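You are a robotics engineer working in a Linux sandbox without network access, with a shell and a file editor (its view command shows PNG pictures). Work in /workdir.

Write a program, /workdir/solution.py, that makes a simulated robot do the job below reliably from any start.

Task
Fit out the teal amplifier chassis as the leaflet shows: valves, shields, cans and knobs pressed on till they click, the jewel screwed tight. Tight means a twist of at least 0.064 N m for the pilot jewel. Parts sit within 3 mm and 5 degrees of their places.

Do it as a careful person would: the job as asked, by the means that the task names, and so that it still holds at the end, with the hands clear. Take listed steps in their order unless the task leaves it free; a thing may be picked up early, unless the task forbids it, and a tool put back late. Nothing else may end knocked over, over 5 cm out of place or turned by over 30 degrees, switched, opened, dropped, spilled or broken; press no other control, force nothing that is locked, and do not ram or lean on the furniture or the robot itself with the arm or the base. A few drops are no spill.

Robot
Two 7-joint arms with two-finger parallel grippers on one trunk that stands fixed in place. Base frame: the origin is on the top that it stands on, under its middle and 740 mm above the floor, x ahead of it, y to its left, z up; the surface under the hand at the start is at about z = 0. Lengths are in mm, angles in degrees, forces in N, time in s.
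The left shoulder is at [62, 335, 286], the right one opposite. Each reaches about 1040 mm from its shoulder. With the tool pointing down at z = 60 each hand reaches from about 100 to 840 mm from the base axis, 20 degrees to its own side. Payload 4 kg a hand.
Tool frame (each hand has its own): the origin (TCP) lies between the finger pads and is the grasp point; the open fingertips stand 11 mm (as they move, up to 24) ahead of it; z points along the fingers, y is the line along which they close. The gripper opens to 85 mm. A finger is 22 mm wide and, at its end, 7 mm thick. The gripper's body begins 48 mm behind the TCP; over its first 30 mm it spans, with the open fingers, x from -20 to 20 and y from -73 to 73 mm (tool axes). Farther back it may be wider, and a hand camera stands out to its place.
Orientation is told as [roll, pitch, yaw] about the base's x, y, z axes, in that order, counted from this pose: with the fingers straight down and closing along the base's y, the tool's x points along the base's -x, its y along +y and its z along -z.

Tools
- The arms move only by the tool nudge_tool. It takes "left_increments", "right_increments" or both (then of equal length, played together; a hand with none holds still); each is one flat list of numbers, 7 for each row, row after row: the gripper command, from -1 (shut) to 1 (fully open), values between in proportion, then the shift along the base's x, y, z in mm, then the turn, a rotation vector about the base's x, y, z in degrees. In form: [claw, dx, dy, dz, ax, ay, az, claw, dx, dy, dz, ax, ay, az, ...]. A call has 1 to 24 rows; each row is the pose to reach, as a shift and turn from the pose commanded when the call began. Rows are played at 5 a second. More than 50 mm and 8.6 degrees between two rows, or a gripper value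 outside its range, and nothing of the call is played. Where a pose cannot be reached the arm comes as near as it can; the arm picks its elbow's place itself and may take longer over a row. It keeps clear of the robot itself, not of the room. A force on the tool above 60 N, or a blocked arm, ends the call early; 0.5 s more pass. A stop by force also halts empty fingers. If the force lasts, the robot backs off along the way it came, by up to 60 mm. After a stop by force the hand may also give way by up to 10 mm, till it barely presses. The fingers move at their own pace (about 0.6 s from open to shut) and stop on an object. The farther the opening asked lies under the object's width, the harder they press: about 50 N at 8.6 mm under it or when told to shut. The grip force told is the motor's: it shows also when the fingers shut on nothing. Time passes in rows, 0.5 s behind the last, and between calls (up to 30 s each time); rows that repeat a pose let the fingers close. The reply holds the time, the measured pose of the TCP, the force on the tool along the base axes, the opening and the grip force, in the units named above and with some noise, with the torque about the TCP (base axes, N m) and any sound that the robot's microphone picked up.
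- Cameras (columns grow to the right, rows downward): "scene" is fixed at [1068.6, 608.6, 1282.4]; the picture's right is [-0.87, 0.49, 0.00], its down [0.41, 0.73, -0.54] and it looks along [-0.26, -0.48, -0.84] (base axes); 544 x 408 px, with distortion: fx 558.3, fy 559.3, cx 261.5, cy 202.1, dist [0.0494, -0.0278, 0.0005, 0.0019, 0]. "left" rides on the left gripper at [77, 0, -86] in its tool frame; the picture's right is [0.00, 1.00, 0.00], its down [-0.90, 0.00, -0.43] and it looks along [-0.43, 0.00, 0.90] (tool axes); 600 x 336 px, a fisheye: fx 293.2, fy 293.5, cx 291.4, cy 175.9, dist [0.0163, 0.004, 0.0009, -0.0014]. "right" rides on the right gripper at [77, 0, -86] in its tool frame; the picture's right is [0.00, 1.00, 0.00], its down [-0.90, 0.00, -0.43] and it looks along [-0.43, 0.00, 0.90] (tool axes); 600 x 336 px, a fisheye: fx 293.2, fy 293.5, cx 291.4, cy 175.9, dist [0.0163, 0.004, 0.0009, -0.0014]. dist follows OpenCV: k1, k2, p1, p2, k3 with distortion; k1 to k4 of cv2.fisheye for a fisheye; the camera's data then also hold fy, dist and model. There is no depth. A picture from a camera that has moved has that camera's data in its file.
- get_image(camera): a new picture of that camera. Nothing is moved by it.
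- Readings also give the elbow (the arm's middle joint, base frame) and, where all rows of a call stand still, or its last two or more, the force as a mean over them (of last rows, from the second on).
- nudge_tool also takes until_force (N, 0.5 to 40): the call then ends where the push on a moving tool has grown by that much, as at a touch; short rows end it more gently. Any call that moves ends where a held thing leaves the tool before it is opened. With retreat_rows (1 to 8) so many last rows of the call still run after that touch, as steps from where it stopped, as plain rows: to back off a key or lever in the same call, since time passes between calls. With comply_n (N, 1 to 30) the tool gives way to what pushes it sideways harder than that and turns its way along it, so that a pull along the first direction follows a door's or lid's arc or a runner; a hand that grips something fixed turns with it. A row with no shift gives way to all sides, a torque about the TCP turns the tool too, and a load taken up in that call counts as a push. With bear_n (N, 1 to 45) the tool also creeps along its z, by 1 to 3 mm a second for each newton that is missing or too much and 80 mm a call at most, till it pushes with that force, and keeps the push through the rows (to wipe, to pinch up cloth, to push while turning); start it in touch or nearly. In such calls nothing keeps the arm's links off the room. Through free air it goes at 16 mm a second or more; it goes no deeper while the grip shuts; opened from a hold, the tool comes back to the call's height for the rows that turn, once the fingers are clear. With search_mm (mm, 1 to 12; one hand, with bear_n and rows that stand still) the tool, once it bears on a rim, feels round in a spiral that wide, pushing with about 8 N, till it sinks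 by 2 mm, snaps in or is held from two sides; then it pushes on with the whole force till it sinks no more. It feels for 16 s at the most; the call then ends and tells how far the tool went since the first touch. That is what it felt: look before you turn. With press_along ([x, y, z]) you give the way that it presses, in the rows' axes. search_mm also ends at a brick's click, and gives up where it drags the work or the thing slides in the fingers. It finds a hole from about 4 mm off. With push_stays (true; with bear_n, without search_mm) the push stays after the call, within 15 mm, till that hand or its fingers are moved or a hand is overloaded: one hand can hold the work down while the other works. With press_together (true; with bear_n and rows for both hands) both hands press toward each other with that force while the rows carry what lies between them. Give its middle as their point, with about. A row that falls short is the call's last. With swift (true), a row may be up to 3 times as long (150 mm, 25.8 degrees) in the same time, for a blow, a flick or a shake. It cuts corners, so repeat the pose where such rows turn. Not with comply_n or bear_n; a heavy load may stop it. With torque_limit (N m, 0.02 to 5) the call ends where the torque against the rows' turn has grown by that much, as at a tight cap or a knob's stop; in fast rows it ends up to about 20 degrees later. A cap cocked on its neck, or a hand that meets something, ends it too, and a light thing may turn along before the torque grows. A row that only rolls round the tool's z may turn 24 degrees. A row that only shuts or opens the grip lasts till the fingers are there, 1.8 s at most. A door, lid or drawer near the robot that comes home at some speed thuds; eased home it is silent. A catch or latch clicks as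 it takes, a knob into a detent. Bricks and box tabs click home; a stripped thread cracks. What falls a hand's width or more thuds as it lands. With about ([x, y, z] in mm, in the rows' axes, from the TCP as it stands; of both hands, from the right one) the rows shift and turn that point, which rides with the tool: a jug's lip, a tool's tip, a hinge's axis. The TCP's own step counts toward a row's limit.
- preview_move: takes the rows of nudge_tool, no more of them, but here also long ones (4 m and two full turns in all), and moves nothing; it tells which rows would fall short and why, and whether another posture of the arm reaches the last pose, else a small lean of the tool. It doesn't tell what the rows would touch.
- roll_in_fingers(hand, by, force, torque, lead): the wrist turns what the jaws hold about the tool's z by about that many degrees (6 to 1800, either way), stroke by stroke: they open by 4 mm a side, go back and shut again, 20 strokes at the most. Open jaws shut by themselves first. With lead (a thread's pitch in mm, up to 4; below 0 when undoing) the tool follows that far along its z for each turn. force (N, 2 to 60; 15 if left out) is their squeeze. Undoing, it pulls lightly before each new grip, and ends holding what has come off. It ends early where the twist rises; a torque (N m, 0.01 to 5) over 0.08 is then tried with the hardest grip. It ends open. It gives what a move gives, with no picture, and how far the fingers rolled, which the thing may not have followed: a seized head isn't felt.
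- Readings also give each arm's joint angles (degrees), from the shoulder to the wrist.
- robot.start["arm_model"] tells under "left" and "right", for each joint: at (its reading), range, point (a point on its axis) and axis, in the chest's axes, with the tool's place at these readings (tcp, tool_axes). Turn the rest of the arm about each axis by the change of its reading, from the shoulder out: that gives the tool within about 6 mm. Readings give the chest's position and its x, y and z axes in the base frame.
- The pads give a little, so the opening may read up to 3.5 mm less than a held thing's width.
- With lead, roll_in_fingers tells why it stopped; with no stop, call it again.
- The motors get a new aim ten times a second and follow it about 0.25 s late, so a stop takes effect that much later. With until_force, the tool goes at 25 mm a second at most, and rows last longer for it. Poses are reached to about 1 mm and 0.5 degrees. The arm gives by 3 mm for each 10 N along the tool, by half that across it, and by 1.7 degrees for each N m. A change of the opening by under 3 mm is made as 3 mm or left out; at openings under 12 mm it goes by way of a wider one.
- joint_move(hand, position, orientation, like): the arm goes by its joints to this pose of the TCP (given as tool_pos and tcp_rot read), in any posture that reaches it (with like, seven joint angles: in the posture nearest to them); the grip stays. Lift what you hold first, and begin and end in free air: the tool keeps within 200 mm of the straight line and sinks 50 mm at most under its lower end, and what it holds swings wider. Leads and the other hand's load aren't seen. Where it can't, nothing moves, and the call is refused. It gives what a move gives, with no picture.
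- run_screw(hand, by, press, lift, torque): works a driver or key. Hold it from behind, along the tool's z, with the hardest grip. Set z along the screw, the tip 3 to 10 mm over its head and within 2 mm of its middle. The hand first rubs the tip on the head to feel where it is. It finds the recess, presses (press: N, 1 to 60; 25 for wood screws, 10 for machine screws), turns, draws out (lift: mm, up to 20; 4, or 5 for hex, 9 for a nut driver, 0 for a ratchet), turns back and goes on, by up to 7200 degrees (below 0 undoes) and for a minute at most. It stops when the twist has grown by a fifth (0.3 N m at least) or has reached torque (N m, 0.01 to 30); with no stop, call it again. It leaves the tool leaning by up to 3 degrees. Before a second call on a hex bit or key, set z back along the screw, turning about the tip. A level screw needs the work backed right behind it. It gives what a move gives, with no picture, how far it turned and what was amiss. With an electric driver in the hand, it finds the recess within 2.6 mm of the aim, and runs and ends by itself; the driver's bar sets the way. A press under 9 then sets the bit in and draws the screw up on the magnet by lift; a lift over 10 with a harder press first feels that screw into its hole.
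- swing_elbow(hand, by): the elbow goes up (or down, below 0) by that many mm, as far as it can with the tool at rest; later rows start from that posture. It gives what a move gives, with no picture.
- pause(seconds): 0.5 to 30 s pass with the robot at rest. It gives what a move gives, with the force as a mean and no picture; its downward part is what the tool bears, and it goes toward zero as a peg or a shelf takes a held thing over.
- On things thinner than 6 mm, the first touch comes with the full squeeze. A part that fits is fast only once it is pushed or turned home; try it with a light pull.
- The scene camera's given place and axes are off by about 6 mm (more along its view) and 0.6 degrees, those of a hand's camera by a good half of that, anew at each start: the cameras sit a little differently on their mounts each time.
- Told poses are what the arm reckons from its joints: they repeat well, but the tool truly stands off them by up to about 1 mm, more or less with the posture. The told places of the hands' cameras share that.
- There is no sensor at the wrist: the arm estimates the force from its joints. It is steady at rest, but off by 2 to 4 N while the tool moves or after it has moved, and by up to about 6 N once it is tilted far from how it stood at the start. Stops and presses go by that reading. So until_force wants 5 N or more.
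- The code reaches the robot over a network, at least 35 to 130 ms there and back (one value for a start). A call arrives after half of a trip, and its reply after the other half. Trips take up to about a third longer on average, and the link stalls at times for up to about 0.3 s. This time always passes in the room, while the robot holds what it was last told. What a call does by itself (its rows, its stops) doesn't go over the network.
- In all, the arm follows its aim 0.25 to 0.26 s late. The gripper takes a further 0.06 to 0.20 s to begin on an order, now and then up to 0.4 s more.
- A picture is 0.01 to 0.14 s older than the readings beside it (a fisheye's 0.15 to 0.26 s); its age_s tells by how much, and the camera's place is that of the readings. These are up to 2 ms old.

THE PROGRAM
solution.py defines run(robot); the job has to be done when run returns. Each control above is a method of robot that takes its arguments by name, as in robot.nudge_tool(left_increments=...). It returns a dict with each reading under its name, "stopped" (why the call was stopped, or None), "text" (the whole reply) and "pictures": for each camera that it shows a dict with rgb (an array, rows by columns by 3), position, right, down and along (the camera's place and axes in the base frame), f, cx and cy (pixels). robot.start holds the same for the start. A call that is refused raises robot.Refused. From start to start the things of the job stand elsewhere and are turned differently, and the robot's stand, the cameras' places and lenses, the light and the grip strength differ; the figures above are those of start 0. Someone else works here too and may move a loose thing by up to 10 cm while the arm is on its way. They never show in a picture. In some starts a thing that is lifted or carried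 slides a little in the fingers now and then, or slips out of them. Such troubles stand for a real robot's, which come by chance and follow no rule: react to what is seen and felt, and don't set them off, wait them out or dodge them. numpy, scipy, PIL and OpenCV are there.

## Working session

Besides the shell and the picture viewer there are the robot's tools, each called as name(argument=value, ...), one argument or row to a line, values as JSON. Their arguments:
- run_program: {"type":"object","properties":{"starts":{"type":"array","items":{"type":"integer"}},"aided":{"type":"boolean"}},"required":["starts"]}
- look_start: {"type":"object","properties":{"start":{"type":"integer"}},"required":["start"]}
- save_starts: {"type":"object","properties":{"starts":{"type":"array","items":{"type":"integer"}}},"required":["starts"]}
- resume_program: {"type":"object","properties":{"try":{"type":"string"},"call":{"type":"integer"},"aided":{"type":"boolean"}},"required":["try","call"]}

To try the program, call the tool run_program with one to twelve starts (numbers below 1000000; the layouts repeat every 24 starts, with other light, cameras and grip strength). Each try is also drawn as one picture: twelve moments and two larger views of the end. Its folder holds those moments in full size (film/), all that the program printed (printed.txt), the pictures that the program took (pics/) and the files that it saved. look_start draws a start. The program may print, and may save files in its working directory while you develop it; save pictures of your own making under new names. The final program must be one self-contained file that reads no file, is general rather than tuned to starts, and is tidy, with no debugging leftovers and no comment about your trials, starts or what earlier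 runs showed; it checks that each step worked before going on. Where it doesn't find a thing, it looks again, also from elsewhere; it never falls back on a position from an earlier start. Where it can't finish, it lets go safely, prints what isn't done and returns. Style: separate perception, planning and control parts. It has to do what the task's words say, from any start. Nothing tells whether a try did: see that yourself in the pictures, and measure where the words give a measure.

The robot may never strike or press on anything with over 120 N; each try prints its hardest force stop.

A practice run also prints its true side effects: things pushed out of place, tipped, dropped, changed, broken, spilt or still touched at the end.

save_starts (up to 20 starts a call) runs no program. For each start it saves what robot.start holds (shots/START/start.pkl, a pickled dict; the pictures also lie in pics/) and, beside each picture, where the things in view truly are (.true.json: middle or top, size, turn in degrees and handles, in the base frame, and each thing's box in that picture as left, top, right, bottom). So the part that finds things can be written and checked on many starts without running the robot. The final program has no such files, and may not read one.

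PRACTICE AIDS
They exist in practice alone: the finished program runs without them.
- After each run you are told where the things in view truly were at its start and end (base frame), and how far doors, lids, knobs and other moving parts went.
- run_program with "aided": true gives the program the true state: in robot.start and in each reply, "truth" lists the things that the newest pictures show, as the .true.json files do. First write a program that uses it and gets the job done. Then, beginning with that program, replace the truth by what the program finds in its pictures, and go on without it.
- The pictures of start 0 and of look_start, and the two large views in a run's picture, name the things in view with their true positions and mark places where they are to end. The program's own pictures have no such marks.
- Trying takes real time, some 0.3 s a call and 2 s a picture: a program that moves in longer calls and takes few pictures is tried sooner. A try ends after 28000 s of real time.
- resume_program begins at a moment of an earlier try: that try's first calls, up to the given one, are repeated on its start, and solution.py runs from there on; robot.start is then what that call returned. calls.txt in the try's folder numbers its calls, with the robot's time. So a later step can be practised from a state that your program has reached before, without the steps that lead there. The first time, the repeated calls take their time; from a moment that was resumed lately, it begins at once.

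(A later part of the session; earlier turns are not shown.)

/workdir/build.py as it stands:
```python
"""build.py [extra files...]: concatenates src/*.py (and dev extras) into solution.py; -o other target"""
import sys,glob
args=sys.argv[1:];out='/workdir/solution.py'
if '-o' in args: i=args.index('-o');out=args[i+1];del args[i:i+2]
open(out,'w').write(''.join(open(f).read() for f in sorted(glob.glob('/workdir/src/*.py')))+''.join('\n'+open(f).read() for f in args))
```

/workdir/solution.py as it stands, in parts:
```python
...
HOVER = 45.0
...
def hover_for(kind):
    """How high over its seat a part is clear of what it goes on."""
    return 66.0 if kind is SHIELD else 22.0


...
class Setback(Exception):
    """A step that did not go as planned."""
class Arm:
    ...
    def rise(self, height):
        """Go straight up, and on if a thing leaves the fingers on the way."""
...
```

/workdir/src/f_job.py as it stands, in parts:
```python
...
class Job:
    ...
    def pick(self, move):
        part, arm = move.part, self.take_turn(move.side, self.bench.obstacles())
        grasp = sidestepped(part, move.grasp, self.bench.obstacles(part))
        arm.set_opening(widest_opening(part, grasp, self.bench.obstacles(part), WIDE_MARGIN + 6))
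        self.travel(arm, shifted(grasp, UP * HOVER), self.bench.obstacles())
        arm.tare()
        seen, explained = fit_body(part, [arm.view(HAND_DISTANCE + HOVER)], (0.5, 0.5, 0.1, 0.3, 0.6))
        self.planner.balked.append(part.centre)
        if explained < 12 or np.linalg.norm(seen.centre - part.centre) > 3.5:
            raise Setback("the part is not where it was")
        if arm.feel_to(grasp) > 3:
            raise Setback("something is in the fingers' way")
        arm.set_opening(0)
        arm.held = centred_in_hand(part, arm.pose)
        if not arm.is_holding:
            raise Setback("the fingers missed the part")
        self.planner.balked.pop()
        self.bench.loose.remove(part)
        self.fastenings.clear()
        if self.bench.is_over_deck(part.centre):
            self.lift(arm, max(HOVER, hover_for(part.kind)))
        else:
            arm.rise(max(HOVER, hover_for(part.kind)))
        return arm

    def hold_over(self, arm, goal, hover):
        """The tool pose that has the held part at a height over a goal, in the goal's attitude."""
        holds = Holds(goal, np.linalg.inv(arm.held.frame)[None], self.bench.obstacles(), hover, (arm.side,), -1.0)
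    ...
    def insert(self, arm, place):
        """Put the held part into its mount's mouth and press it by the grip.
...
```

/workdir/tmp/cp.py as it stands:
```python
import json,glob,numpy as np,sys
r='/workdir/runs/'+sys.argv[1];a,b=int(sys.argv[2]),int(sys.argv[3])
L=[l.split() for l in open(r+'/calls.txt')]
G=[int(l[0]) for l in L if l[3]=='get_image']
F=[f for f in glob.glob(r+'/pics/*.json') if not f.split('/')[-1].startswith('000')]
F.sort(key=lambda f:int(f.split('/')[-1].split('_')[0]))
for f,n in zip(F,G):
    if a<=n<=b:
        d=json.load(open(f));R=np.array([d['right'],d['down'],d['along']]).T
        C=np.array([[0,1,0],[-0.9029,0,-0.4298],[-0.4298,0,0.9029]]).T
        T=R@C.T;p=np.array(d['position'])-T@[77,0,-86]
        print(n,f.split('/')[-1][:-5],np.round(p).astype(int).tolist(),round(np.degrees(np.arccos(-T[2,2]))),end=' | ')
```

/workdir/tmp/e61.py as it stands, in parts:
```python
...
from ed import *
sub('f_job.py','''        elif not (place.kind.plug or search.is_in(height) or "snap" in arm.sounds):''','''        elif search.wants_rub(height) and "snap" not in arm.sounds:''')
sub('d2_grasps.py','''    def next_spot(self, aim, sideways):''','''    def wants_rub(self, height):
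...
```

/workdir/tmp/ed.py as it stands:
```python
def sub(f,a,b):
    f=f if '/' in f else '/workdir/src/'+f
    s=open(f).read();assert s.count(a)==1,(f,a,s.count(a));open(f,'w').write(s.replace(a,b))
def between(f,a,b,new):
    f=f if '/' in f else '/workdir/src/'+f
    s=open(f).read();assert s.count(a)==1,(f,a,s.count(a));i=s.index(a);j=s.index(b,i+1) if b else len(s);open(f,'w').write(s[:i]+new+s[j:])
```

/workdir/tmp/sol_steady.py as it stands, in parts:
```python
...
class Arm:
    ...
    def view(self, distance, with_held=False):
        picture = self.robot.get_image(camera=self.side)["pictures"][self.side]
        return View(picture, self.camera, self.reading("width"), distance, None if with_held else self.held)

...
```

run_program(
  starts=[211,217,218,220,221,222,223,225,226,229,232,234],
)

```text
start 211: the program ran to its end; ended at 1795 s after 874 calls; force stops 0; side effects: none; picture: runs/068_start211/film.png
truly, at the start (base frame, mm): valve amplifier chassis middle [644.0, 25.0, 62.0], turned 175.0 degrees; small valve middle [550.0, 261.0, 22.0], turned 13.0 degrees; small valve middle [753.0, 180.0, 22.0], turned -3.0 degrees; small valve middle [724.0, 221.0, 22.0], turned -22.0 degrees; valve shield middle [560.0, 364.0, 19.0], turned 21.0 degrees; valve shield middle [662.0, 330.0, 25.0], turned 143.0 degrees; valve shield middle [554.0, -453.0, 13.0], turned -48.0 degrees; power valve middle [832.0, -276.0, 21.0], turned -90.0 degrees; power valve middle [610.0, 385.0, 18.0], turned 85.0 degrees; rectifier valve middle [452.0, -242.0, 16.0], turned -150.0 degrees; capacitor can middle [458.0, -301.0, 21.0], turned -132.0 degrees; capacitor can middle [647.0, -276.0, 28.0], turned 180.0 degrees; control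 knob middle [816.0, -241.0, 10.0], turned 125.0 degrees; control knob middle [727.0, -419.0, 22.0], turned -67.0 degrees; control knob middle [564.0, 208.0, 22.0], turned 134.0 degrees; control knob middle [700.0, 275.0, 22.0], turned 81.0 degrees
truly, at the end (base frame, mm): valve amplifier chassis middle [645.0, 25.0, 62.0], turned 175.0 degrees; small valve middle [645.0, 23.0, 86.0], turned 87.0 degrees; small valve middle [583.0, 28.0, 86.0], turned 142.0 degrees; small valve middle [521.0, 33.0, 86.0], turned 72.0 degrees; valve shield middle [583.0, 28.0, 88.0], turned -23.0 degrees; valve shield middle [645.0, 23.0, 88.0], turned 56.0 degrees; valve shield middle [521.0, 33.0, 88.0], turned -41.0 degrees; power valve middle [627.0, -40.0, 105.0], turned -108.0 degrees; power valve middle [560.0, -34.0, 105.0], turned 142.0 degrees; rectifier valve middle [695.0, -46.0, 98.0], turned -163.0 degrees; capacitor can middle [717.0, 23.0, 88.0], turned -58.0 degrees; capacitor can middle [785.0, 17.0, 88.0], turned 104.0 degrees; control knob middle [515.0, 98.0, 70.0], turned 67.0 degrees; control knob middle [577.0, 93.0, 70.0], turned -172.0 degrees; control knob middle [638.0, 88.0, 70.0], turned -180.0 degrees; control knob middle [700.0, 82.0, 70.0], turned -10.0 degrees
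small valve: the part is not where it was
All parts are fitted.

start 217: the program ran to its end; ended at 1781 s after 827 calls; force stops 0; side effects: none; picture: runs/068_start217/film.png
truly, at the start (base frame, mm): valve amplifier chassis middle [565.0, -102.0, 62.0], turned 180.0 degrees; small valve middle [643.0, 370.0, 10.0], turned 91.0 degrees; small valve middle [439.0, 296.0, 22.0], turned -41.0 degrees; small valve middle [537.0, 167.0, 22.0], turned -59.0 degrees; valve shield middle [505.0, 382.0, 13.0], turned -142.0 degrees; valve shield middle [515.0, 214.0, 25.0], turned 169.0 degrees; valve shield middle [393.0, -273.0, 13.0], turned -155.0 degrees; power valve middle [391.0, -352.0, 18.0], turned 163.0 degrees; power valve middle [686.0, 152.0, 30.0], turned -37.0 degrees; rectifier valve middle [700.0, -343.0, 28.0], turned 157.0 degrees; capacitor can middle [761.0, -279.0, 24.0], turned -29.0 degrees; capacitor can middle [411.0, -436.0, 19.0], turned -77.0 degrees; control knob middle [492.0, -238.0, 22.0], turned 156.0 degrees; control knob middle [611.0, -341.0, 22.0], turned 109.0 degrees; control knob middle [491.0, 170.0, 22.0], turned 178.0 degrees; control knob middle [544.0, 362.0, 10.0], turned 80.0 degrees
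truly, at the end (base frame, mm): valve amplifier chassis middle [566.0, -102.0, 62.0], turned 180.0 degrees; small valve middle [442.0, -104.0, 86.0], turned 114.0 degrees; valve shield middle [566.0, -104.0, 88.0], turned -159.0 degrees; valve shield middle [442.0, -104.0, 88.0], turned 42.0 degrees; valve shield middle [504.0, -104.0, 88.0], turned 86.0 degrees; power valve middle [553.0, -168.0, 105.0], turned 3.0 degrees; power valve middle [485.0, -168.0, 105.0], turned 100.0 degrees; rectifier valve middle [621.0, -169.0, 98.0], turned 116.0 degrees; capacitor can middle [706.0, -99.0, 88.0], turned 162.0 degrees; capacitor can middle [638.0, -98.0, 88.0], turned 179.0 degrees; control knob middle [492.0, -40.0, 70.0], turned -129.0 degrees; control knob middle [616.0, -40.0, 70.0], turned -57.0 degrees; control knob middle [554.0, -40.0, 70.0], turned -122.0 degrees; control knob middle [430.0, -40.0, 70.0], turned 31.0 degrees; pilot jewel middle [706.0, -37.0, 71.0], turned -52.0 degrees; red patch lead middle [600.0, -496.0, 3.0]
All parts are fitted.

start 218: the program ran to its end; ended at 2240 s after 1037 calls; force stops 0; side effects: none; picture: runs/068_start218/film.png
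truly, at the start (base frame, mm): valve amplifier chassis middle [687.0, 79.0, 62.0], turned 178.0 degrees; small valve middle [542.0, 396.0, 22.0], turned 145.0 degrees; small valve middle [675.0, 452.0, 10.0], turned -96.0 degrees; small valve middle [604.0, 259.0, 22.0], turned 40.0 degrees; valve shield middle [796.0, 428.0, 25.0], turned 83.0 degrees; valve shield middle [546.0, 496.0, 13.0], turned 145.0 degrees; valve shield middle [500.0, -288.0, 13.0], turned -147.0 degrees; power valve middle [755.0, -368.0, 18.0], turned -91.0 degrees; power valve middle [553.0, 262.0, 30.0], turned -29.0 degrees; rectifier valve middle [474.0, -108.0, 16.0], turned -37.0 degrees; capacitor can middle [807.0, -255.0, 28.0], turned 139.0 degrees; capacitor can middle [643.0, -235.0, 28.0], turned 109.0 degrees; control knob middle [543.0, -345.0, 12.0], turned -172.0 degrees; control knob middle [798.0, -133.0, 22.0], turned 47.0 degrees; control knob middle [670.0, 299.0, 22.0], turned 74.0 degrees; control knob middle [676.0, 350.0, 22.0], turned -77.0 degrees
truly, at the end (base frame, mm): valve amplifier chassis middle [688.0, 79.0, 62.0], turned 178.0 degrees; small valve middle [626.0, 79.0, 86.0], turned 101.0 degrees; small valve middle [564.0, 80.0, 86.0], turned 87.0 degrees; valve shield middle [626.0, 79.0, 88.0], turned 57.0 degrees; valve shield middle [688.0, 77.0, 88.0], turned 74.0 degrees; valve shield middle [564.0, 80.0, 88.0], turned -40.0 degrees; power valve middle [606.0, 15.0, 105.0], turned 123.0 degrees; power valve middle [674.0, 13.0, 105.0], turned -141.0 degrees; rectifier valve middle [742.0, 11.0, 98.0], turned -49.0 degrees; capacitor can middle [760.0, 81.0, 88.0], turned 175.0 degrees; capacitor can middle [828.0, 79.0, 88.0], turned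 131.0 degrees; control knob middle [554.0, 145.0, 70.0], turned -70.0 degrees; control knob middle [616.0, 143.0, 70.0], turned 35.0 degrees; control knob middle [678.0, 141.0, 70.0], turned 163.0 degrees; control knob middle [739.0, 139.0, 70.0], turned 130.0 degrees; pilot jewel middle [830.0, 141.0, 71.0], turned 115.0 degrees
power valve: the part slipped out
All parts are fitted.

start 220: the program ran to its end; ended at 2078 s after 995 calls; force stops 0; side effects: none; picture: runs/068_start220/film.png
truly, at the start (base frame, mm): valve amplifier chassis middle [596.0, 1.0, 62.0], turned -65.0 degrees; small valve middle [719.0, 359.0, 22.0], turned 56.0 degrees; small valve middle [734.0, 257.0, 22.0], turned 180.0 degrees; small valve middle [489.0, 413.0, 14.0], turned 102.0 degrees; valve shield middle [537.0, 321.0, 25.0], turned 115.0 degrees; valve shield middle [641.0, 292.0, 25.0], turned 177.0 degrees; valve shield middle [672.0, -400.0, 13.0], turned 51.0 degrees; power valve middle [462.0, -393.0, 18.0], turned 1.0 degrees; power valve middle [525.0, 270.0, 60.0], turned -90.0 degrees; rectifier valve middle [684.0, -305.0, 28.0], turned -140.0 degrees; capacitor can middle [560.0, -281.0, 28.0], turned -57.0 degrees; capacitor can middle [737.0, -403.0, 16.0], turned 127.0 degrees; control knob middle [814.0, -309.0, 15.0], turned 85.0 degrees; control knob middle [766.0, -256.0, 22.0], turned -47.0 degrees; control knob middle [651.0, 405.0, 10.0], turned -167.0 degrees; control knob middle [581.0, 440.0, 12.0], turned 175.0 degrees
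truly, at the end (base frame, mm): valve amplifier chassis middle [597.0, 1.0, 62.0], turned -65.0 degrees; small valve middle [625.0, -54.0, 86.0], turned -136.0 degrees; small valve middle [599.0, 2.0, 86.0], turned -123.0 degrees; small valve middle [651.0, -110.0, 86.0], turned 180.0 degrees; valve shield middle [599.0, 2.0, 88.0], turned 137.0 degrees; valve shield middle [651.0, -110.0, 88.0], turned 178.0 degrees; valve shield middle [625.0, -54.0, 88.0], turned 63.0 degrees; power valve middle [662.0, 18.0, 105.0], turned 145.0 degrees; power valve middle [691.0, -43.0, 105.0], turned 22.0 degrees; rectifier valve middle [633.0, 80.0, 98.0], turned -78.0 degrees; capacitor can middle [563.0, 65.0, 88.0], turned 97.0 degrees; capacitor can middle [534.0, 126.0, 88.0], turned 42.0 degrees; control knob middle [546.0, -36.0, 70.0], turned -102.0 degrees; control knob middle [598.0, -148.0, 70.0], turned 102.0 degrees; control knob middle [572.0, -92.0, 70.0], turned -76.0 degrees; control knob middle [520.0, 20.0, 70.0], turned 174.0 degrees
capacitor can: no part is at hand
All parts are fitted.

start 221: the program ran to its end; ended at 1855 s after 898 calls; force stops 0; side effects: none; picture: runs/068_start221/film.png
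truly, at the start (base frame, mm): valve amplifier chassis middle [602.0, -9.0, 62.0], turned -88.0 degrees; small valve middle [713.0, 413.0, 10.0], turned -98.0 degrees; small valve middle [642.0, 407.0, 10.0], turned 101.0 degrees; small valve middle [519.0, 380.0, 22.0], turned -120.0 degrees; valve shield middle [526.0, 218.0, 25.0], turned -111.0 degrees; valve shield middle [721.0, 252.0, 25.0], turned -116.0 degrees; valve shield middle [446.0, -377.0, 13.0], turned 72.0 degrees; power valve middle [367.0, -232.0, 18.0], turned 145.0 degrees; power valve middle [525.0, 270.0, 60.0], turned -90.0 degrees; rectifier valve middle [540.0, -390.0, 23.0], turned -120.0 degrees; capacitor can middle [568.0, -309.0, 28.0], turned 135.0 degrees; capacitor can middle [736.0, -304.0, 28.0], turned 141.0 degrees; control knob middle [715.0, -398.0, 10.0], turned 6.0 degrees; control knob middle [819.0, -335.0, 10.0], turned 174.0 degrees; control knob middle [565.0, 339.0, 22.0], turned -43.0 degrees; control knob middle [749.0, 319.0, 22.0], turned -126.0 degrees
truly, at the end (base frame, mm): valve amplifier chassis middle [603.0, -9.0, 62.0], turned -88.0 degrees; valve shield middle [609.0, -133.0, 88.0], turned -111.0 degrees; valve shield middle [607.0, -71.0, 88.0], turned -31.0 degrees; valve shield middle [605.0, -9.0, 88.0], turned 130.0 degrees; power valve middle [672.0, -87.0, 105.0], turned -28.0 degrees; power valve middle [670.0, -19.0, 105.0], turned 168.0 degrees; rectifier valve middle [667.0, 49.0, 98.0], turned -105.0 degrees; capacitor can middle [597.0, 62.0, 88.0], turned 172.0 degrees; capacitor can middle [595.0, 130.0, 88.0], turned 28.0 degrees; control knob middle [544.0, -85.0, 70.0], turned 82.0 degrees; control knob middle [546.0, -147.0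, 70.0], turned 113.0 degrees; control knob middle [540.0, 39.0, 70.0], turned 149.0 degrees; control knob middle [542.0, -23.0, 70.0], turned 65.0 degrees; pilot jewel middle [533.0, 129.0, 71.0], turned -121.0 degrees; green patch plug middle [443.0, 474.0, 7.0], turned 80.0 degrees; green patch plug middle [443.0, 446.0, 7.0], turned 53.0 degrees
All parts are fitted.

start 222: the program ran to its end; ended at 2498 s after 1169 calls; force stops 0; side effects: va shield0 on the floor; picture: runs/068_start222/film.png
truly, at the start (base frame, mm): valve amplifier chassis middle [615.0, 10.0, 62.0], turned 90.0 degrees; small valve middle [587.0, 385.0, 22.0], turned 173.0 degrees; small valve middle [673.0, 405.0, 10.0], turned 92.0 degrees; small valve middle [580.0, 237.0, 22.0], turned 75.0 degrees; valve shield middle [547.0, 407.0, 13.0], turned 88.0 degrees; valve shield middle [582.0, 297.0, 25.0], turned 105.0 degrees; valve shield middle [792.0, -199.0, 25.0], turned -104.0 degrees; power valve middle [779.0, -399.0, 18.0], turned 112.0 degrees; power valve middle [525.0, 270.0, 60.0], turned -90.0 degrees; rectifier valve middle [438.0, -273.0, 16.0], turned -120.0 degrees; capacitor can middle [618.0, -407.0, 16.0], turned -94.0 degrees; capacitor can middle [670.0, -400.0, 20.0], turned -141.0 degrees; control knob middle [744.0, -216.0, 22.0], turned -78.0 degrees; control knob middle [750.0, -271.0, 22.0], turned 22.0 degrees; control knob middle [672.0, 292.0, 22.0], turned -50.0 degrees; control knob middle [740.0, 280.0, 22.0], turned -75.0 degrees
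truly, at the end (base frame, mm): valve amplifier chassis middle [615.0, 10.0, 62.0], turned 90.0 degrees; small valve middle [613.0, 134.0, 86.0], turned 87.0 degrees; valve shield middle [585.0, 489.0, -727.0], turned 27.0 degrees; valve shield middle [613.0, 10.0, 88.0], turned -57.0 degrees; valve shield middle [613.0, 72.0, 88.0], turned -142.0 degrees; power valve middle [549.0, 90.0, 105.0], turned 33.0 degrees; power valve middle [549.0, 22.0, 105.0], turned -78.0 degrees; rectifier valve middle [549.0, -46.0, 98.0], turned 41.0 degrees; capacitor can middle [618.0, -410.0, 16.0], turned -95.0 degrees; capacitor can middle [674.0, -408.0, 16.0], turned -156.0 degrees; control knob middle [744.0, -216.0, 22.0], turned -78.0 degrees; control knob middle [750.0, -271.0, 22.0], turned 22.0 degrees; control knob middle [672.0, 292.0, 22.0], turned -50.0 degrees; control knob middle [740.0, 280.0, 22.0], turned -75.0 degrees; pilot jewel middle [816.0, -336.0, 11.0], turned 157.0 degrees; green patch plug middle [443.0, 474.0, 7.0], turned 80.0 degrees
power valve: the part has slid in the fingers
power valve: the part is not where it was
small valve: the part is not where it was
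valve shield: the part slipped out
valve shield: no part is at hand
valve shield: no part is at hand
valve shield: the part is not where it was
valve shield: no part is at hand
valve shield: no part is at hand
valve shield: no part is at hand
valve shield: no part is at hand
valve shield: no part is at hand
valve shield: no part is at hand
Not fitted: valve shield, capacitor can, capacitor can, pilot jewel, control knob, control knob, control knob, control knob

start 223: the program ran to its end; ended at 1930 s after 959 calls; force stops 0; side effects: none; picture: runs/068_start223/film.png
truly, at the start (base frame, mm): valve amplifier chassis middle [615.0, 60.0, 62.0], turned 90.0 degrees; small valve middle [487.0, 459.0, 15.0], turned -43.0 degrees; small valve middle [704.0, 337.0, 22.0], turned -7.0 degrees; small valve middle [660.0, 368.0, 22.0], turned 125.0 degrees; valve shield middle [574.0, 468.0, 19.0], turned 133.0 degrees; valve shield middle [712.0, 471.0, 15.0], turned -118.0 degrees; valve shield middle [807.0, -347.0, 13.0], turned -64.0 degrees; power valve middle [602.0, -344.0, 25.0], turned -59.0 degrees; power valve middle [525.0, 320.0, 60.0], turned -90.0 degrees; rectifier valve middle [825.0, -183.0, 21.0], turned -42.0 degrees; capacitor can middle [443.0, -130.0, 16.0], turned -177.0 degrees; capacitor can middle [727.0, -334.0, 24.0], turned -99.0 degrees; control knob middle [553.0, -359.0, 10.0], turned -90.0 degrees; control knob middle [682.0, -156.0, 22.0], turned 161.0 degrees; control knob middle [734.0, 299.0, 22.0], turned -89.0 degrees; control knob middle [750.0, 395.0, 22.0], turned -90.0 degrees
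truly, at the end (base frame, mm): valve amplifier chassis middle [616.0, 60.0, 62.0], turned 90.0 degrees; small valve middle [614.0, 60.0, 86.0], turned 45.0 degrees; small valve middle [614.0, 122.0, 86.0], turned 102.0 degrees; valve shield middle [614.0, 60.0, 88.0], turned 159.0 degrees; valve shield middle [614.0, 184.0, 88.0], turned 94.0 degrees; valve shield middle [614.0, 122.0, 88.0], turned 126.0 degrees; power valve middle [550.0, 140.0, 105.0], turned -142.0 degrees; power valve middle [550.0, 72.0, 105.0], turned 147.0 degrees; rectifier valve middle [550.0, 4.0, 98.0], turned 1.0 degrees; capacitor can middle [620.0, -80.0, 88.0], turned 180.0 degrees; capacitor can middle [620.0, -12.0, 88.0], turned 56.0 degrees; control knob middle [678.0, 196.0, 70.0], turned 60.0 degrees; control knob middle [678.0, 10.0, 70.0], turned 103.0 degrees; control knob middle [678.0, 72.0, 70.0], turned -104.0 degrees; control knob middle [678.0, 134.0, 70.0], turned -179.0 degrees; pilot jewel middle [682.0, -80.0, 71.0], turned -103.0 degrees
capacitor can: the part has slid in the fingers
All parts are fitted.

start 225: the program ran to its end; ended at 1991 s after 931 calls; force stops 0; side effects: none; picture: runs/068_start225/film.png
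truly, at the start (base frame, mm): valve amplifier chassis middle [696.0, 21.0, 62.0], turned 1.0 degrees; small valve middle [656.0, 284.0, 22.0], turned 42.0 degrees; small valve middle [623.0, 461.0, 10.0], turned 69.0 degrees; small valve middle [760.0, 355.0, 22.0], turned 99.0 degrees; valve shield middle [674.0, 335.0, 25.0], turned -131.0 degrees; valve shield middle [677.0, 467.0, 18.0], turned 155.0 degrees; valve shield middle [658.0, -243.0, 25.0], turned -95.0 degrees; power valve middle [682.0, -146.0, 30.0], turned -172.0 degrees; power valve middle [547.0, 455.0, 26.0], turned 43.0 degrees; rectifier valve middle [649.0, -349.0, 21.0], turned -31.0 degrees; capacitor can middle [749.0, -359.0, 16.0], turned -72.0 degrees; capacitor can middle [624.0, -176.0, 28.0], turned -41.0 degrees; control knob middle [504.0, -207.0, 12.0], turned -94.0 degrees; control knob middle [843.0, -155.0, 22.0], turned 134.0 degrees; control knob middle [758.0, 413.0, 22.0], turned -148.0 degrees; control knob middle [612.0, 305.0, 22.0], turned 170.0 degrees
truly, at the end (base frame, mm): valve amplifier chassis middle [697.0, 21.0, 62.0], turned 1.0 degrees; small valve middle [759.0, 24.0, 86.0], turned -140.0 degrees; small valve middle [697.0, 23.0, 86.0], turned -139.0 degrees; valve shield middle [759.0, 24.0, 88.0], turned -86.0 degrees; valve shield middle [697.0, 23.0, 88.0], turned 90.0 degrees; valve shield middle [821.0, 26.0, 88.0], turned 176.0 degrees; power valve middle [775.0, 88.0, 105.0], turned 176.0 degrees; power valve middle [708.0, 87.0, 105.0], turned -106.0 degrees; rectifier valve middle [640.0, 85.0, 98.0], turned 74.0 degrees; capacitor can middle [625.0, 15.0, 88.0], turned 3.0 degrees; capacitor can middle [557.0, 13.0, 88.0], turned -147.0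 degrees; control knob middle [649.0, -42.0, 70.0], turned 144.0 degrees; control knob middle [835.0, -38.0, 70.0], turned 101.0 degrees; control knob middle [773.0, -39.0, 70.0], turned 170.0 degrees; control knob middle [711.0, -41.0, 70.0], turned 142.0 degrees; pilot jewel middle [559.0, -49.0, 71.0], turned -16.0 degrees
rectifier valve: the part has slid in the fingers
All parts are fitted.

start 226: the program ran to its end; ended at 1768 s after 847 calls; force stops 0; side effects: none; picture: runs/068_start226/film.png
truly, at the start (base frame, mm): valve amplifier chassis middle [594.0, 17.0, 62.0], turned -1.0 degrees; small valve middle [654.0, 348.0, 22.0], turned -73.0 degrees; small valve middle [626.0, 286.0, 22.0], turned 151.0 degrees; small valve middle [602.0, 359.0, 22.0], turned -135.0 degrees; valve shield middle [677.0, 278.0, 25.0], turned -1.0 degrees; valve shield middle [529.0, 282.0, 25.0], turned -106.0 degrees; valve shield middle [760.0, -331.0, 13.0], turned 65.0 degrees; power valve middle [395.0, -137.0, 18.0], turned -165.0 degrees; power valve middle [475.0, 320.0, 60.0], turned -90.0 degrees; rectifier valve middle [444.0, -366.0, 16.0], turned -31.0 degrees; capacitor can middle [581.0, -352.0, 16.0], turned 12.0 degrees; capacitor can middle [646.0, -336.0, 23.0], turned -103.0 degrees; control knob middle [766.0, -220.0, 10.0], turned 1.0 degrees; control knob middle [417.0, -287.0, 15.0], turned -26.0 degrees; control knob middle [537.0, 464.0, 10.0], turned -3.0 degrees; control knob middle [614.0, 455.0, 12.0], turned 31.0 degrees
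truly, at the end (base frame, mm): valve amplifier chassis middle [595.0, 17.0, 62.0], turned -1.0 degrees; small valve middle [595.0, 19.0, 86.0], turned -79.0 degrees; small valve middle [657.0, 19.0, 86.0], turned -137.0 degrees; valve shield middle [657.0, 19.0, 88.0], turned -153.0 degrees; valve shield middle [595.0, 19.0, 88.0], turned -91.0 degrees; valve shield middle [719.0, 18.0, 88.0], turned -103.0 degrees; power valve middle [607.0, 83.0, 105.0], turned 116.0 degrees; power valve middle [675.0, 82.0, 105.0], turned -77.0 degrees; rectifier valve middle [539.0, 84.0, 98.0], turned 3.0 degrees; capacitor can middle [523.0, 14.0, 88.0], turned 72.0 degrees; capacitor can middle [455.0, 15.0, 88.0], turned -172.0 degrees; control knob middle [730.0, -46.0, 70.0], turned 12.0 degrees; control knob middle [606.0, -45.0, 70.0], turned -133.0 degrees; control knob middle [668.0, -46.0, 70.0], turned 83.0 degrees; control knob middle [544.0, -44.0, 70.0], turned 71.0 degrees; pilot jewel middle [454.0, -47.0, 71.0], turned 26.0 degrees
capacitor can: the part has slid in the fingers
pilot jewel: no part is at hand
All parts are fitted.

start 229: the program ran to its end; ended at 1924 s after 890 calls; force stops 0; side effects: none; picture: runs/068_start229/film.png
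truly, at the start (base frame, mm): valve amplifier chassis middle [533.0, -16.0, 62.0], turned -99.0 degrees; small valve middle [594.0, 280.0, 22.0], turned -95.0 degrees; small valve middle [523.0, 392.0, 10.0], turned -102.0 degrees; small valve middle [594.0, 336.0, 22.0], turned 35.0 degrees; valve shield middle [625.0, 220.0, 43.0], turned -90.0 degrees; valve shield middle [630.0, 370.0, 13.0], turned -48.0 degrees; valve shield middle [528.0, -452.0, 13.0], turned 135.0 degrees; power valve middle [737.0, -317.0, 30.0], turned -109.0 degrees; power valve middle [408.0, 311.0, 24.0], turned 146.0 degrees; rectifier valve middle [727.0, -239.0, 28.0], turned 97.0 degrees; capacitor can middle [341.0, -292.0, 16.0], turned 13.0 degrees; capacitor can middle [364.0, -193.0, 16.0], turned -62.0 degrees; control knob middle [666.0, -419.0, 22.0], turned 115.0 degrees; control knob middle [646.0, -327.0, 22.0], turned -4.0 degrees; control knob middle [674.0, 249.0, 22.0], turned -87.0 degrees; control knob middle [700.0, 152.0, 22.0], turned 24.0 degrees
truly, at the end (base frame, mm): valve amplifier chassis middle [534.0, -16.0, 62.0], turned -99.0 degrees; valve shield middle [536.0, -17.0, 88.0], turned -125.0 degrees; valve shield middle [516.0, -139.0, 88.0], turned 34.0 degrees; valve shield middle [526.0, -78.0, 88.0], turned 132.0 degrees; power valve middle [597.0, -39.0, 105.0], turned -49.0 degrees; power valve middle [586.0, -106.0, 105.0], turned -68.0 degrees; rectifier valve middle [608.0, 28.0, 98.0], turned -79.0 degrees; capacitor can middle [552.0, 122.0, 88.0], turned 91.0 degrees; capacitor can middle [541.0, 55.0, 88.0], turned 105.0 degrees; control knob middle [481.0, 43.0, 70.0], turned -119.0 degrees; control knob middle [471.0, -18.0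, 70.0], turned 157.0 degrees; control knob middle [461.0, -80.0, 70.0], turned -161.0 degrees; control knob middle [451.0, -141.0, 70.0], turned 144.0 degrees; pilot jewel middle [491.0, 132.0, 71.0], turned -22.0 degrees; red patch lead middle [600.0, -496.0, 3.0]; green patch plug middle [393.0, 424.0, 7.0], turned 80.0 degrees
capacitor can: the part slipped out
All parts are fitted.

start 232: the program ran to its end; ended at 1830 s after 862 calls; force stops 0; side effects: none; picture: runs/068_start232/film.png
truly, at the start (base frame, mm): valve amplifier chassis middle [674.0, 55.0, 62.0], turned -168.0 degrees; small valve middle [701.0, 261.0, 22.0], turned 106.0 degrees; small valve middle [691.0, 390.0, 22.0], turned -66.0 degrees; small valve middle [568.0, 262.0, 22.0], turned -92.0 degrees; valve shield middle [633.0, 272.0, 25.0], turned -98.0 degrees; valve shield middle [538.0, 454.0, 21.0], turned 178.0 degrees; valve shield middle [751.0, -260.0, 25.0], turned -137.0 degrees; power valve middle [733.0, -340.0, 18.0], turned -91.0 degrees; power valve middle [755.0, 406.0, 30.0], turned -19.0 degrees; rectifier valve middle [642.0, -365.0, 16.0], turned -80.0 degrees; capacitor can middle [747.0, -144.0, 28.0], turned -139.0 degrees; capacitor can middle [826.0, -213.0, 28.0], turned -94.0 degrees; control knob middle [539.0, -182.0, 22.0], turned 30.0 degrees; control knob middle [531.0, -353.0, 10.0], turned -40.0 degrees; control knob middle [643.0, 468.0, 10.0], turned 150.0 degrees; control knob middle [772.0, 304.0, 22.0], turned -54.0 degrees
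truly, at the end (base frame, mm): valve amplifier chassis middle [675.0, 55.0, 62.0], turned -167.0 degrees; small valve middle [554.0, 26.0, 86.0], turned 149.0 degrees; small valve middle [615.0, 39.0, 86.0], turned 101.0 degrees; small valve middle [675.0, 53.0, 86.0], turned 101.0 degrees; valve shield middle [615.0, 39.0, 88.0], turned 127.0 degrees; valve shield middle [554.0, 26.0, 88.0], turned -141.0 degrees; valve shield middle [675.0, 53.0, 88.0], turned 75.0 degrees; power valve middle [611.0, -27.0, 105.0], turned -89.0 degrees; power valve middle [678.0, -12.0, 105.0], turned -100.0 degrees; rectifier valve middle [744.0, 2.0, 98.0], turned -137.0 degrees; capacitor can middle [811.0, 89.0, 88.0], turned 80.0 degrees; capacitor can middle [744.0, 74.0, 88.0], turned 119.0 degrees; control knob middle [650.0, 113.0, 70.0], turned -103.0 degrees; control knob middle [529.0, 86.0, 70.0], turned 23.0 degrees; control knob middle [589.0, 99.0, 70.0], turned -66.0 degrees; control knob middle [710.0, 126.0, 70.0], turned -144.0 degrees
All parts are fitted.

start 234: the program ran to its end; ended at 1726 s after 818 calls; force stops 0; side effects: none; picture: runs/068_start234/film.png
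truly, at the start (base frame, mm): valve amplifier chassis middle [615.0, 10.0, 62.0], turned 90.0 degrees; small valve middle [574.0, 418.0, 10.0], turned 61.0 degrees; small valve middle [647.0, 234.0, 22.0], turned 56.0 degrees; small valve middle [497.0, 424.0, 10.0], turned 151.0 degrees; valve shield middle [607.0, 219.0, 25.0], turned -113.0 degrees; valve shield middle [645.0, 369.0, 25.0], turned -140.0 degrees; valve shield middle [585.0, -293.0, 25.0], turned -92.0 degrees; power valve middle [519.0, -440.0, 18.0], turned -82.0 degrees; power valve middle [525.0, 270.0, 60.0], turned -90.0 degrees; rectifier valve middle [736.0, -388.0, 16.0], turned 88.0 degrees; capacitor can middle [356.0, -221.0, 16.0], turned 153.0 degrees; capacitor can middle [465.0, -209.0, 23.0], turned 147.0 degrees; control knob middle [552.0, -219.0, 22.0], turned -137.0 degrees; control knob middle [814.0, -196.0, 15.0], turned -23.0 degrees; control knob middle [751.0, 253.0, 22.0], turned 55.0 degrees; control knob middle [720.0, 339.0, 22.0], turned -5.0 degrees
truly, at the end (base frame, mm): valve amplifier chassis middle [616.0, 9.0, 62.0], turned 90.0 degrees; small valve middle [614.0, 71.0, 86.0], turned 72.0 degrees; small valve middle [614.0, 9.0, 86.0], turned -66.0 degrees; valve shield middle [614.0, 133.0, 88.0], turned 55.0 degrees; valve shield middle [614.0, 9.0, 88.0], turned 40.0 degrees; valve shield middle [614.0, 71.0, 88.0], turned 86.0 degrees; power valve middle [550.0, 90.0, 105.0], turned 23.0 degrees; power valve middle [550.0, 22.0, 105.0], turned -14.0 degrees; rectifier valve middle [550.0, -46.0, 98.0], turned -124.0 degrees; capacitor can middle [620.0, -63.0, 88.0], turned -166.0 degrees; capacitor can middle [620.0, -131.0, 88.0], turned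 -59.0 degrees; control knob middle [678.0, 83.0, 70.0], turned 178.0 degrees; control knob middle [678.0, 145.0, 70.0], turned 2.0 degrees; control knob middle [678.0, 21.0, 70.0], turned 37.0 degrees; control knob middle [678.0, -41.0, 70.0], turned 10.0 degrees; pilot jewel middle [682.0, -131.0, 71.0], turned -22.0 degrees
All parts are fitted.
```

```bash
cd /workdir; tail -5 /tmp/bash_jobs.1000/ffff307fa687/stdout; cat /tmp/bash_jobs.1000/ffff307fa687/stderr; python3 tmp/cp.py 068_start222 380 700 | tr '|' '\n' | awk '{printf "%s |", $0; if (NR%5==0) print ""}'
```

```text
   25 tmp/plan_before.txt
   25 tmp/plan_after.txt
   50 total
tmp/plan_before.txt:0
tmp/plan_after.txt:0
382 430_right [766, -250, 109] 28  | 385 434_right [758, -191, 119] 17  | 387 436_right [742, -211, 112] 34  | 391 440_right [789, -204, 89] 15  | 397 446_right [769, -138, 69] 15  |
 403 453_right [756, -171, 118] 29  | 405 455_right [756, -163, 121] 13  | 407 457_right [734, -111, 112] 25  | 411 461_right [767, -150, 86] 30  | 419 469_right [769, -173, 78] 60  |
 425 476_right [759, -200, 134] 22  | 428 479_right [741, -146, 139] 16  | 430 481_right [721, -198, 119] 34  | 435 486_right [769, -159, 111] 15  | 442 493_right [607, 70, 211] 15  |
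 444 495_right [607, 70, 178] 15  | 466 518_left [512, 444, 101] 29  | 471 524_left [558, 411, 112] 7  | 473 526_left [581, 427, 103] 32  | 476 529_left [544, 414, 80] 15  |
 486 539_left [743, 407, 259] 13  | 488 541_left [735, 233, 258] 13  | 490 543_left [719, 82, 250] 23  | 492 545_left [583, 56, 260] 11  | 494 547_left [598, 278, 258] 13  |
 496 549_left [555, 446, 253] 21  | 498 552_left [415, 481, 249] 24  | 501 555_left [460, 227, 260] 11  | 503 557_left [437, 66, 258] 11  | 505 559_left [256, -16, 247] 26  |
 507 561_left [329, 168, 250] 24  | 510 564_left [353, 410, 251] 22  | 515 569_right [740, -386, 254] 19  | 517 571_right [690, -273, 248] 25  | 519 573_right [724, -83, 256] 16  |
 521 575_right [580, -27, 256] 16  | 523 578_right [568, -251, 258] 13  | 525 580_right [590, -413, 260] 11  | 527 582_right [454, -463, 256] 16  | 530 585_right [445, -225, 259] 12  |
 532 587_right [375, -47, 251] 22  | 534 589_right [260, -10, 247] 26  | 536 591_right [332, -176, 249] 24  | 545 600_right [275, -546, 232] 32  | 549 605_left [680, 381, 227] 23  |
 551 607_left [698, 226, 224] 26  | 553 609_left [679, 15, 227] 23  | 555 611_left [526, 64, 224] 26  | 558 614_left [524, 184, 225] 27  | 560 616_left [588, 456, 231] 19  |
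 562 618_left [461, 440, 232] 5  | 564 620_left [436, 208, 229] 13  | 566 622_left [426, 57, 237] 11  | 570 626_left [315, 46, 232] 17  | 572 628_left [373, 351, 212] 30  |
 574 630_left [286, 514, 200] 40  | 578 634_right [679, -465, 227] 23  | 580 636_right [769, -193, 235] 13  | 582 639_right [685, -89, 223] 26  | 584 641_right [564, -54, 227] 23  |
 586 643_right [542, -239, 233] 16  | 588 645_right [594, -385, 232] 16  | 590 647_right [436, -465, 235] 13  | 594 651_right [373, -179, 199] 40  | 596 653_right [398, -48, 223] 27  |
 599 656_right [350, -55, 234] 15  | 602 659_right [333, -207, 223] 27  | 604 661_right [414, -342, 213] 19  | 606 663_right [356, -424, 172] 21  | 608 665_right [319, -485, 160] 24  |
 613 671_right [336, -506, 141] 48  | 620 678_left [731, 394, 203] 19  | 622 680_left [697, 213, 201] 26  | 625 683_left [632, -28, 181] 38  | 627 685_left [649, 314, 210] 7  |
 629 687_left [586, 451, 208] 18  | 632 690_left [384, 473, 178] 40  | 634 692_left [390, 158, 209] 11  | 637 696_left [470, 89, 211] 5  | 641 700_left [345, 25, 195] 28  |
 643 702_left [326, 320, 177] 40  | 645 704_left [274, 498, 178] 39  | 649 708_right [772, -382, 211] 13  | 651 710_right [765, -200, 210] 16  | 653 712_right [745, -14, 206] 21  |
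 655 714_right [639, -145, 203] 19  | 657 716_right [575, -424, 207] 13  | 659 718_right [445, -445, 213] 11  | 661 720_right [428, -176, 192] 30  | 663 722_right [396, -31, 186] 34  |
 666 725_right [318, -85, 211] 14  | 670 730_right [309, -233, 202] 25  | 674 734_right [236, -551, 191] 30  | 676 736_right [338, -505, 132] 48  | 678 738_right [398, -448, 137] 38  |
 684 744_right [400, -427, 137] 45  | 690 750_left [783, 469, 210] 16  | 693 753_left [730, 206, 204] 20  | 695 755_left [745, 81, 206] 21  | 697 757_left [631, 324, 203] 19  |
 699 759_left [566, 447, 207] 19  |  |
```

View /workdir/runs/068_start222/film.png

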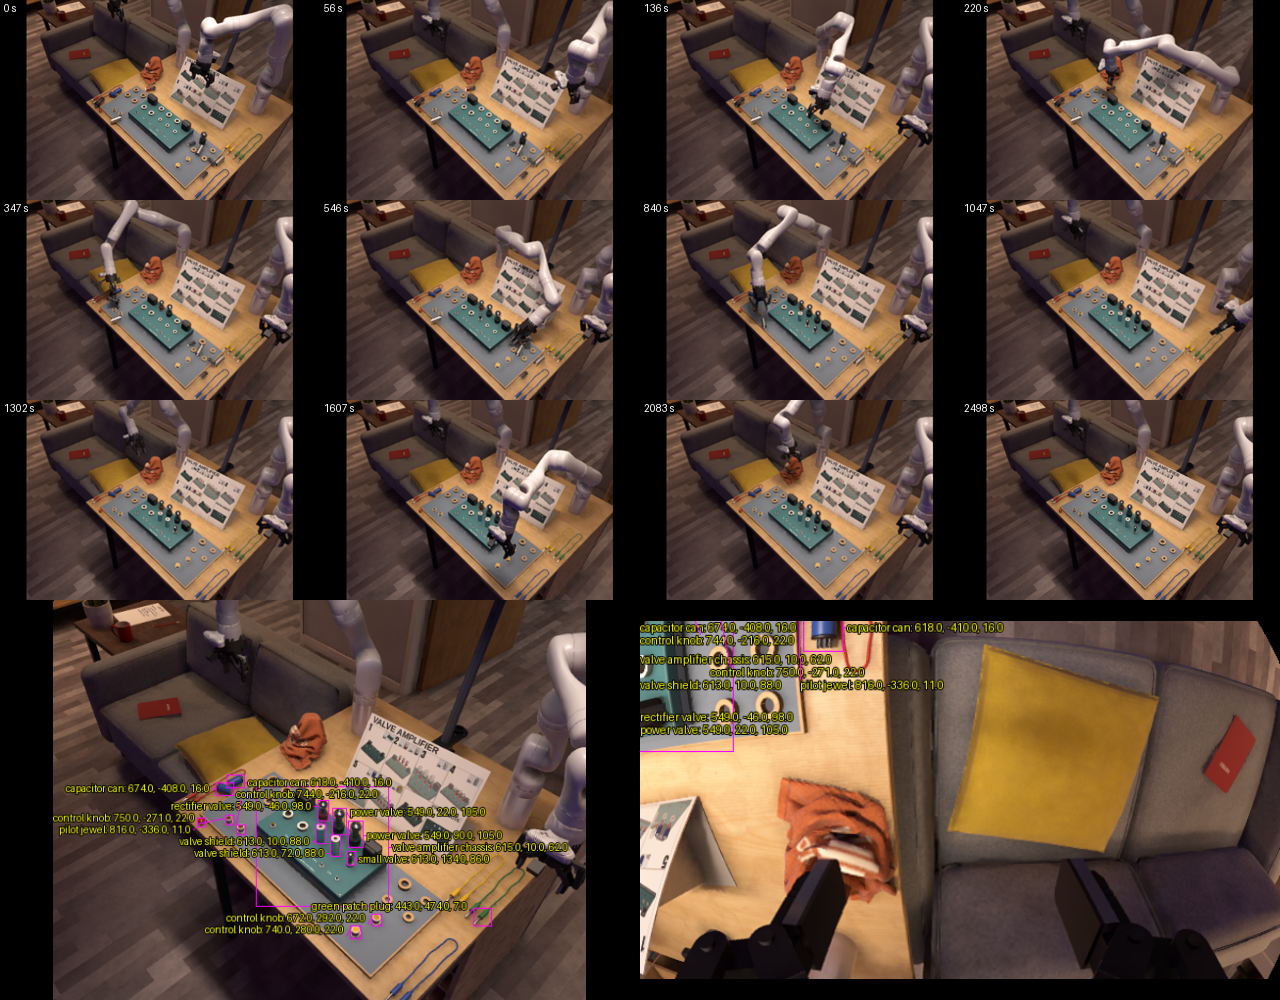

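```bash
cd /workdir && sed -n 474,487p runs/068_start222/calls.txt | tr '\n' ';'; python3 - <<'E'
import cv2,numpy as np
r='runs/068_start222/pics/'
ims=[cv2.imread(r+f+'.png') for f in ('524_left','529_left','539_left','549_left')]
cv2.imwrite('tmp/view.png',np.vstack([np.hstack(ims[:2]),np.hstack(ims[2:])]))
E
ls runs/068_start222/pics | grep -E "^53[0-9]"; cat src/d1_routes.py | sed -n 1,105p | grep -n -A48 "^def plan_route"
```

```text
474 1005.6 s nudge_tool;475 1008.4 s nudge_tool;476 1008.5 s get_image;477 1011.6 s nudge_tool;478 1013.0 s nudge_tool;479 1014.5 s nudge_tool;480 1015.5 s nudge_tool;481 1019.0 s nudge_tool;482 1020.4 s nudge_tool;483 1022.2 s nudge_tool;484 1023.6 s nudge_tool;485 1027.1 s nudge_tool;486 1027.2 s get_image;487 1030.0 s nudge_tool;539_left.json
539_left.png
45:def plan_route(side, start, goal, twist, spheres, obstacles):
46-    """Legs of a free way from start to goal, as low as may be: up, across and down. None if there is none.
47-
48-    Where the straight way across strains the arm, the route passes a point halfway with the tool upright.
49-    """
50-    ends = np.array([start, goal])
51-    needed = arm_gap(side, ends, spheres, obstacles) - 0.5
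52-    enough_ease, routes = min(Posture(side, ends).ease.min(), 0) - 2, []
53-    for detour, rise in itertools.product((False, True), (0, 25, 50, 80, 120, 170, 230, 300)):
54-        corners = list(shifted(ends, UP * np.maximum(ends[:, 2, 3].min() + rise - ends[:, 2, 3], 0)[:, None]))
55-        if detour:
56-            across = np.concatenate(legs_through(side, corners, twist)[0])
57-            middle = across[len(across) // 2]
58-            upright = pose_of(middle[:3, 3], turn(UP, split_turn(middle[:3, :3])[1]) @ TOOL_DOWN)
59-            corners.insert(1, within_reach(side, upright, 640))
60-        legs, twists = legs_through(side, [start, *corners, goal], twist)
61-        path = np.concatenate(legs)
62-        away = np.linalg.norm(path[:, None, :3, 3] - ends[:, :3, 3], axis=-1)
63-        gaps = arm_gap(side, path, spheres, obstacles)
64-        wanted = np.minimum((needed + np.maximum(away - 40, 0) / 8).min(axis=1), 12)
65-        if np.all(gaps >= np.minimum(wanted, wanted / 3)):
66-            ease = min(Posture(side, path).ease.min(), 172 - abs(twists[1:]).max(), enough_ease)
67-            scraping = max(-gaps[len(legs[0]) - 1:-len(legs[-1])].min(), 0)
68-            routes.append((ease + min((gaps - wanted).min(), 0) - 20 * scraping, legs))
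69-            if routes[-1][0] >= enough_ease:
70-                break
71-    return max(routes, key=lambda route: route[0])[1] if routes else None
72-
73-
74-def camera_aimed(target, direction, distance, yaw):
75-    """The tool pose whose camera sees the target from a direction, at the middle of the picture's free part."""
76-    rotation = turn(UP, yaw) @ TOOL_DOWN
77-    sight = rotation @ CAMERA_IN_TOOL[:3, :3] @ unit([0, -0.12, 1])
78-    lean = unit(np.cross(sight, -direction)) * angle_between(sight, -direction)[..., None]
79-    rotation = Rotation.from_rotvec(lean, degrees=True).as_matrix() @ rotation
80-    return pose_of(target + np.asarray(distance)[..., None] * direction - rotation @ CAMERA_IN_TOOL[:3, 3], rotation)
81-
82-
83-def plan_look(side, start, target, wanted, distance, spheres, obstacles, used=()):
84-    """A tool pose near `start` that shows the target from about the wanted direction, and not from a used one.
85-
86-    Returns the pose, the direction and the camera's distance, or None.
87-    """
88-    azimuth, slant, yaw, stretch = grid_of(range(0, 360, 20), (8, 22, 36, 48), range(0, 360, 30), (1, 1.25)).T
89-    directions = turn(UP, azimuth) @ turn([0, 1, 0], slant) @ UP
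90-    poses = camera_aimed(target, directions, distance * stretch, yaw)
91-    turning = np.linalg.norm(turn_vector(poses[:, :3, :3] @ start[:3, :3].T), axis=1)
92-    lean = angle_between(poses[:, :3, 2], -UP)
93-    cost = angle_between(directions, wanted) + turning / 10 + 60 * (stretch - 1) + lean / 8
```

View /workdir/tmp/view.png

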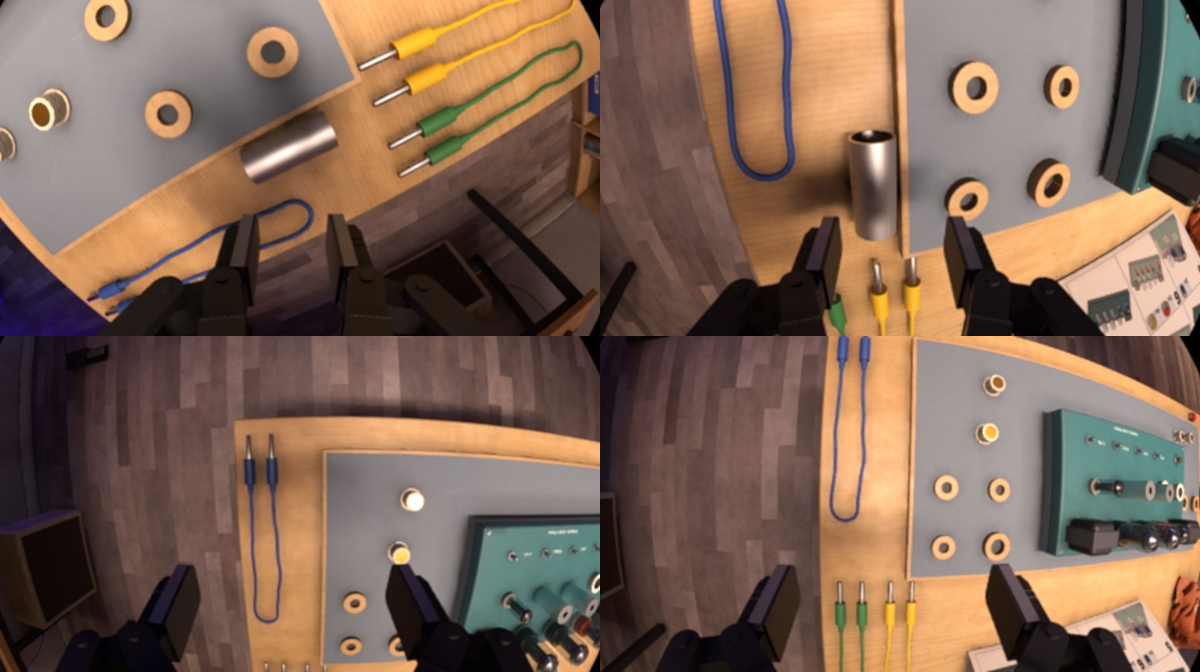

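```bash
cd /workdir && python3 - <<'E'
import sys;sys.path.insert(0,'tmp')
from ed import *
sub('f_job.py','''            arm.rise(max(HOVER, hover_for(part.kind)))
        return arm
''','''            arm.rise(max(HOVER, hover_for(part.kind)))
        if not arm.is_holding:
            raise Setback("the part slipped out")
        return arm
''')
E
python3 build.py && python3 -m py_compile solution.py && cp solution.py tmp/sol_069.py && diff tmp/sol_068.py solution.py; awk 'length>130' solution.py | wc -l; sed -n 1,24p solution.py | cut -c1-140; grep -n -E "open\(|pickle|truth|/workdir|print\(" solution.py | cut -c1-140 | grep -v -E '^[0-9]+:[A-Za-z0-9+/=]{100}' | head; grep -n -i -E "^\s*#.*(trial|start [0-9]|layout|earlier run|debug)" solution.py | head -3; ls runs | grep -c -E "start(21[2-69]|22[478]|23[013])$"
```

```text
1780a1781,1782
>         if not arm.is_holding:
>             raise Setback("the part slipped out")
0
"""Fit out the valve amplifier chassis as its leaflet shows.

The file has five parts: models of the things, perception, planning, control and the job itself.
The table of the segmentation network's weights closes it. Lengths are in mm, angles in degrees,
forces in N. Poses are 4 x 4 matrices in the base frame.
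"""
import base64
import collections
import contextlib
import functools
import itertools
import lzma
from dataclasses import dataclass, field

import cv2
import numpy as np
from scipy.optimize import least_squares
from scipy.spatial.transform import Rotation

# ======================================================================================
# Models
# ======================================================================================

UP = np.array([0.0, 0.0, 1.0])
2031:                print(f"{place.kind.name}: {setback}")
2055:        print("Not fitted: " + ", ".join(missing) if missing else "All parts are fitted.")
0
```

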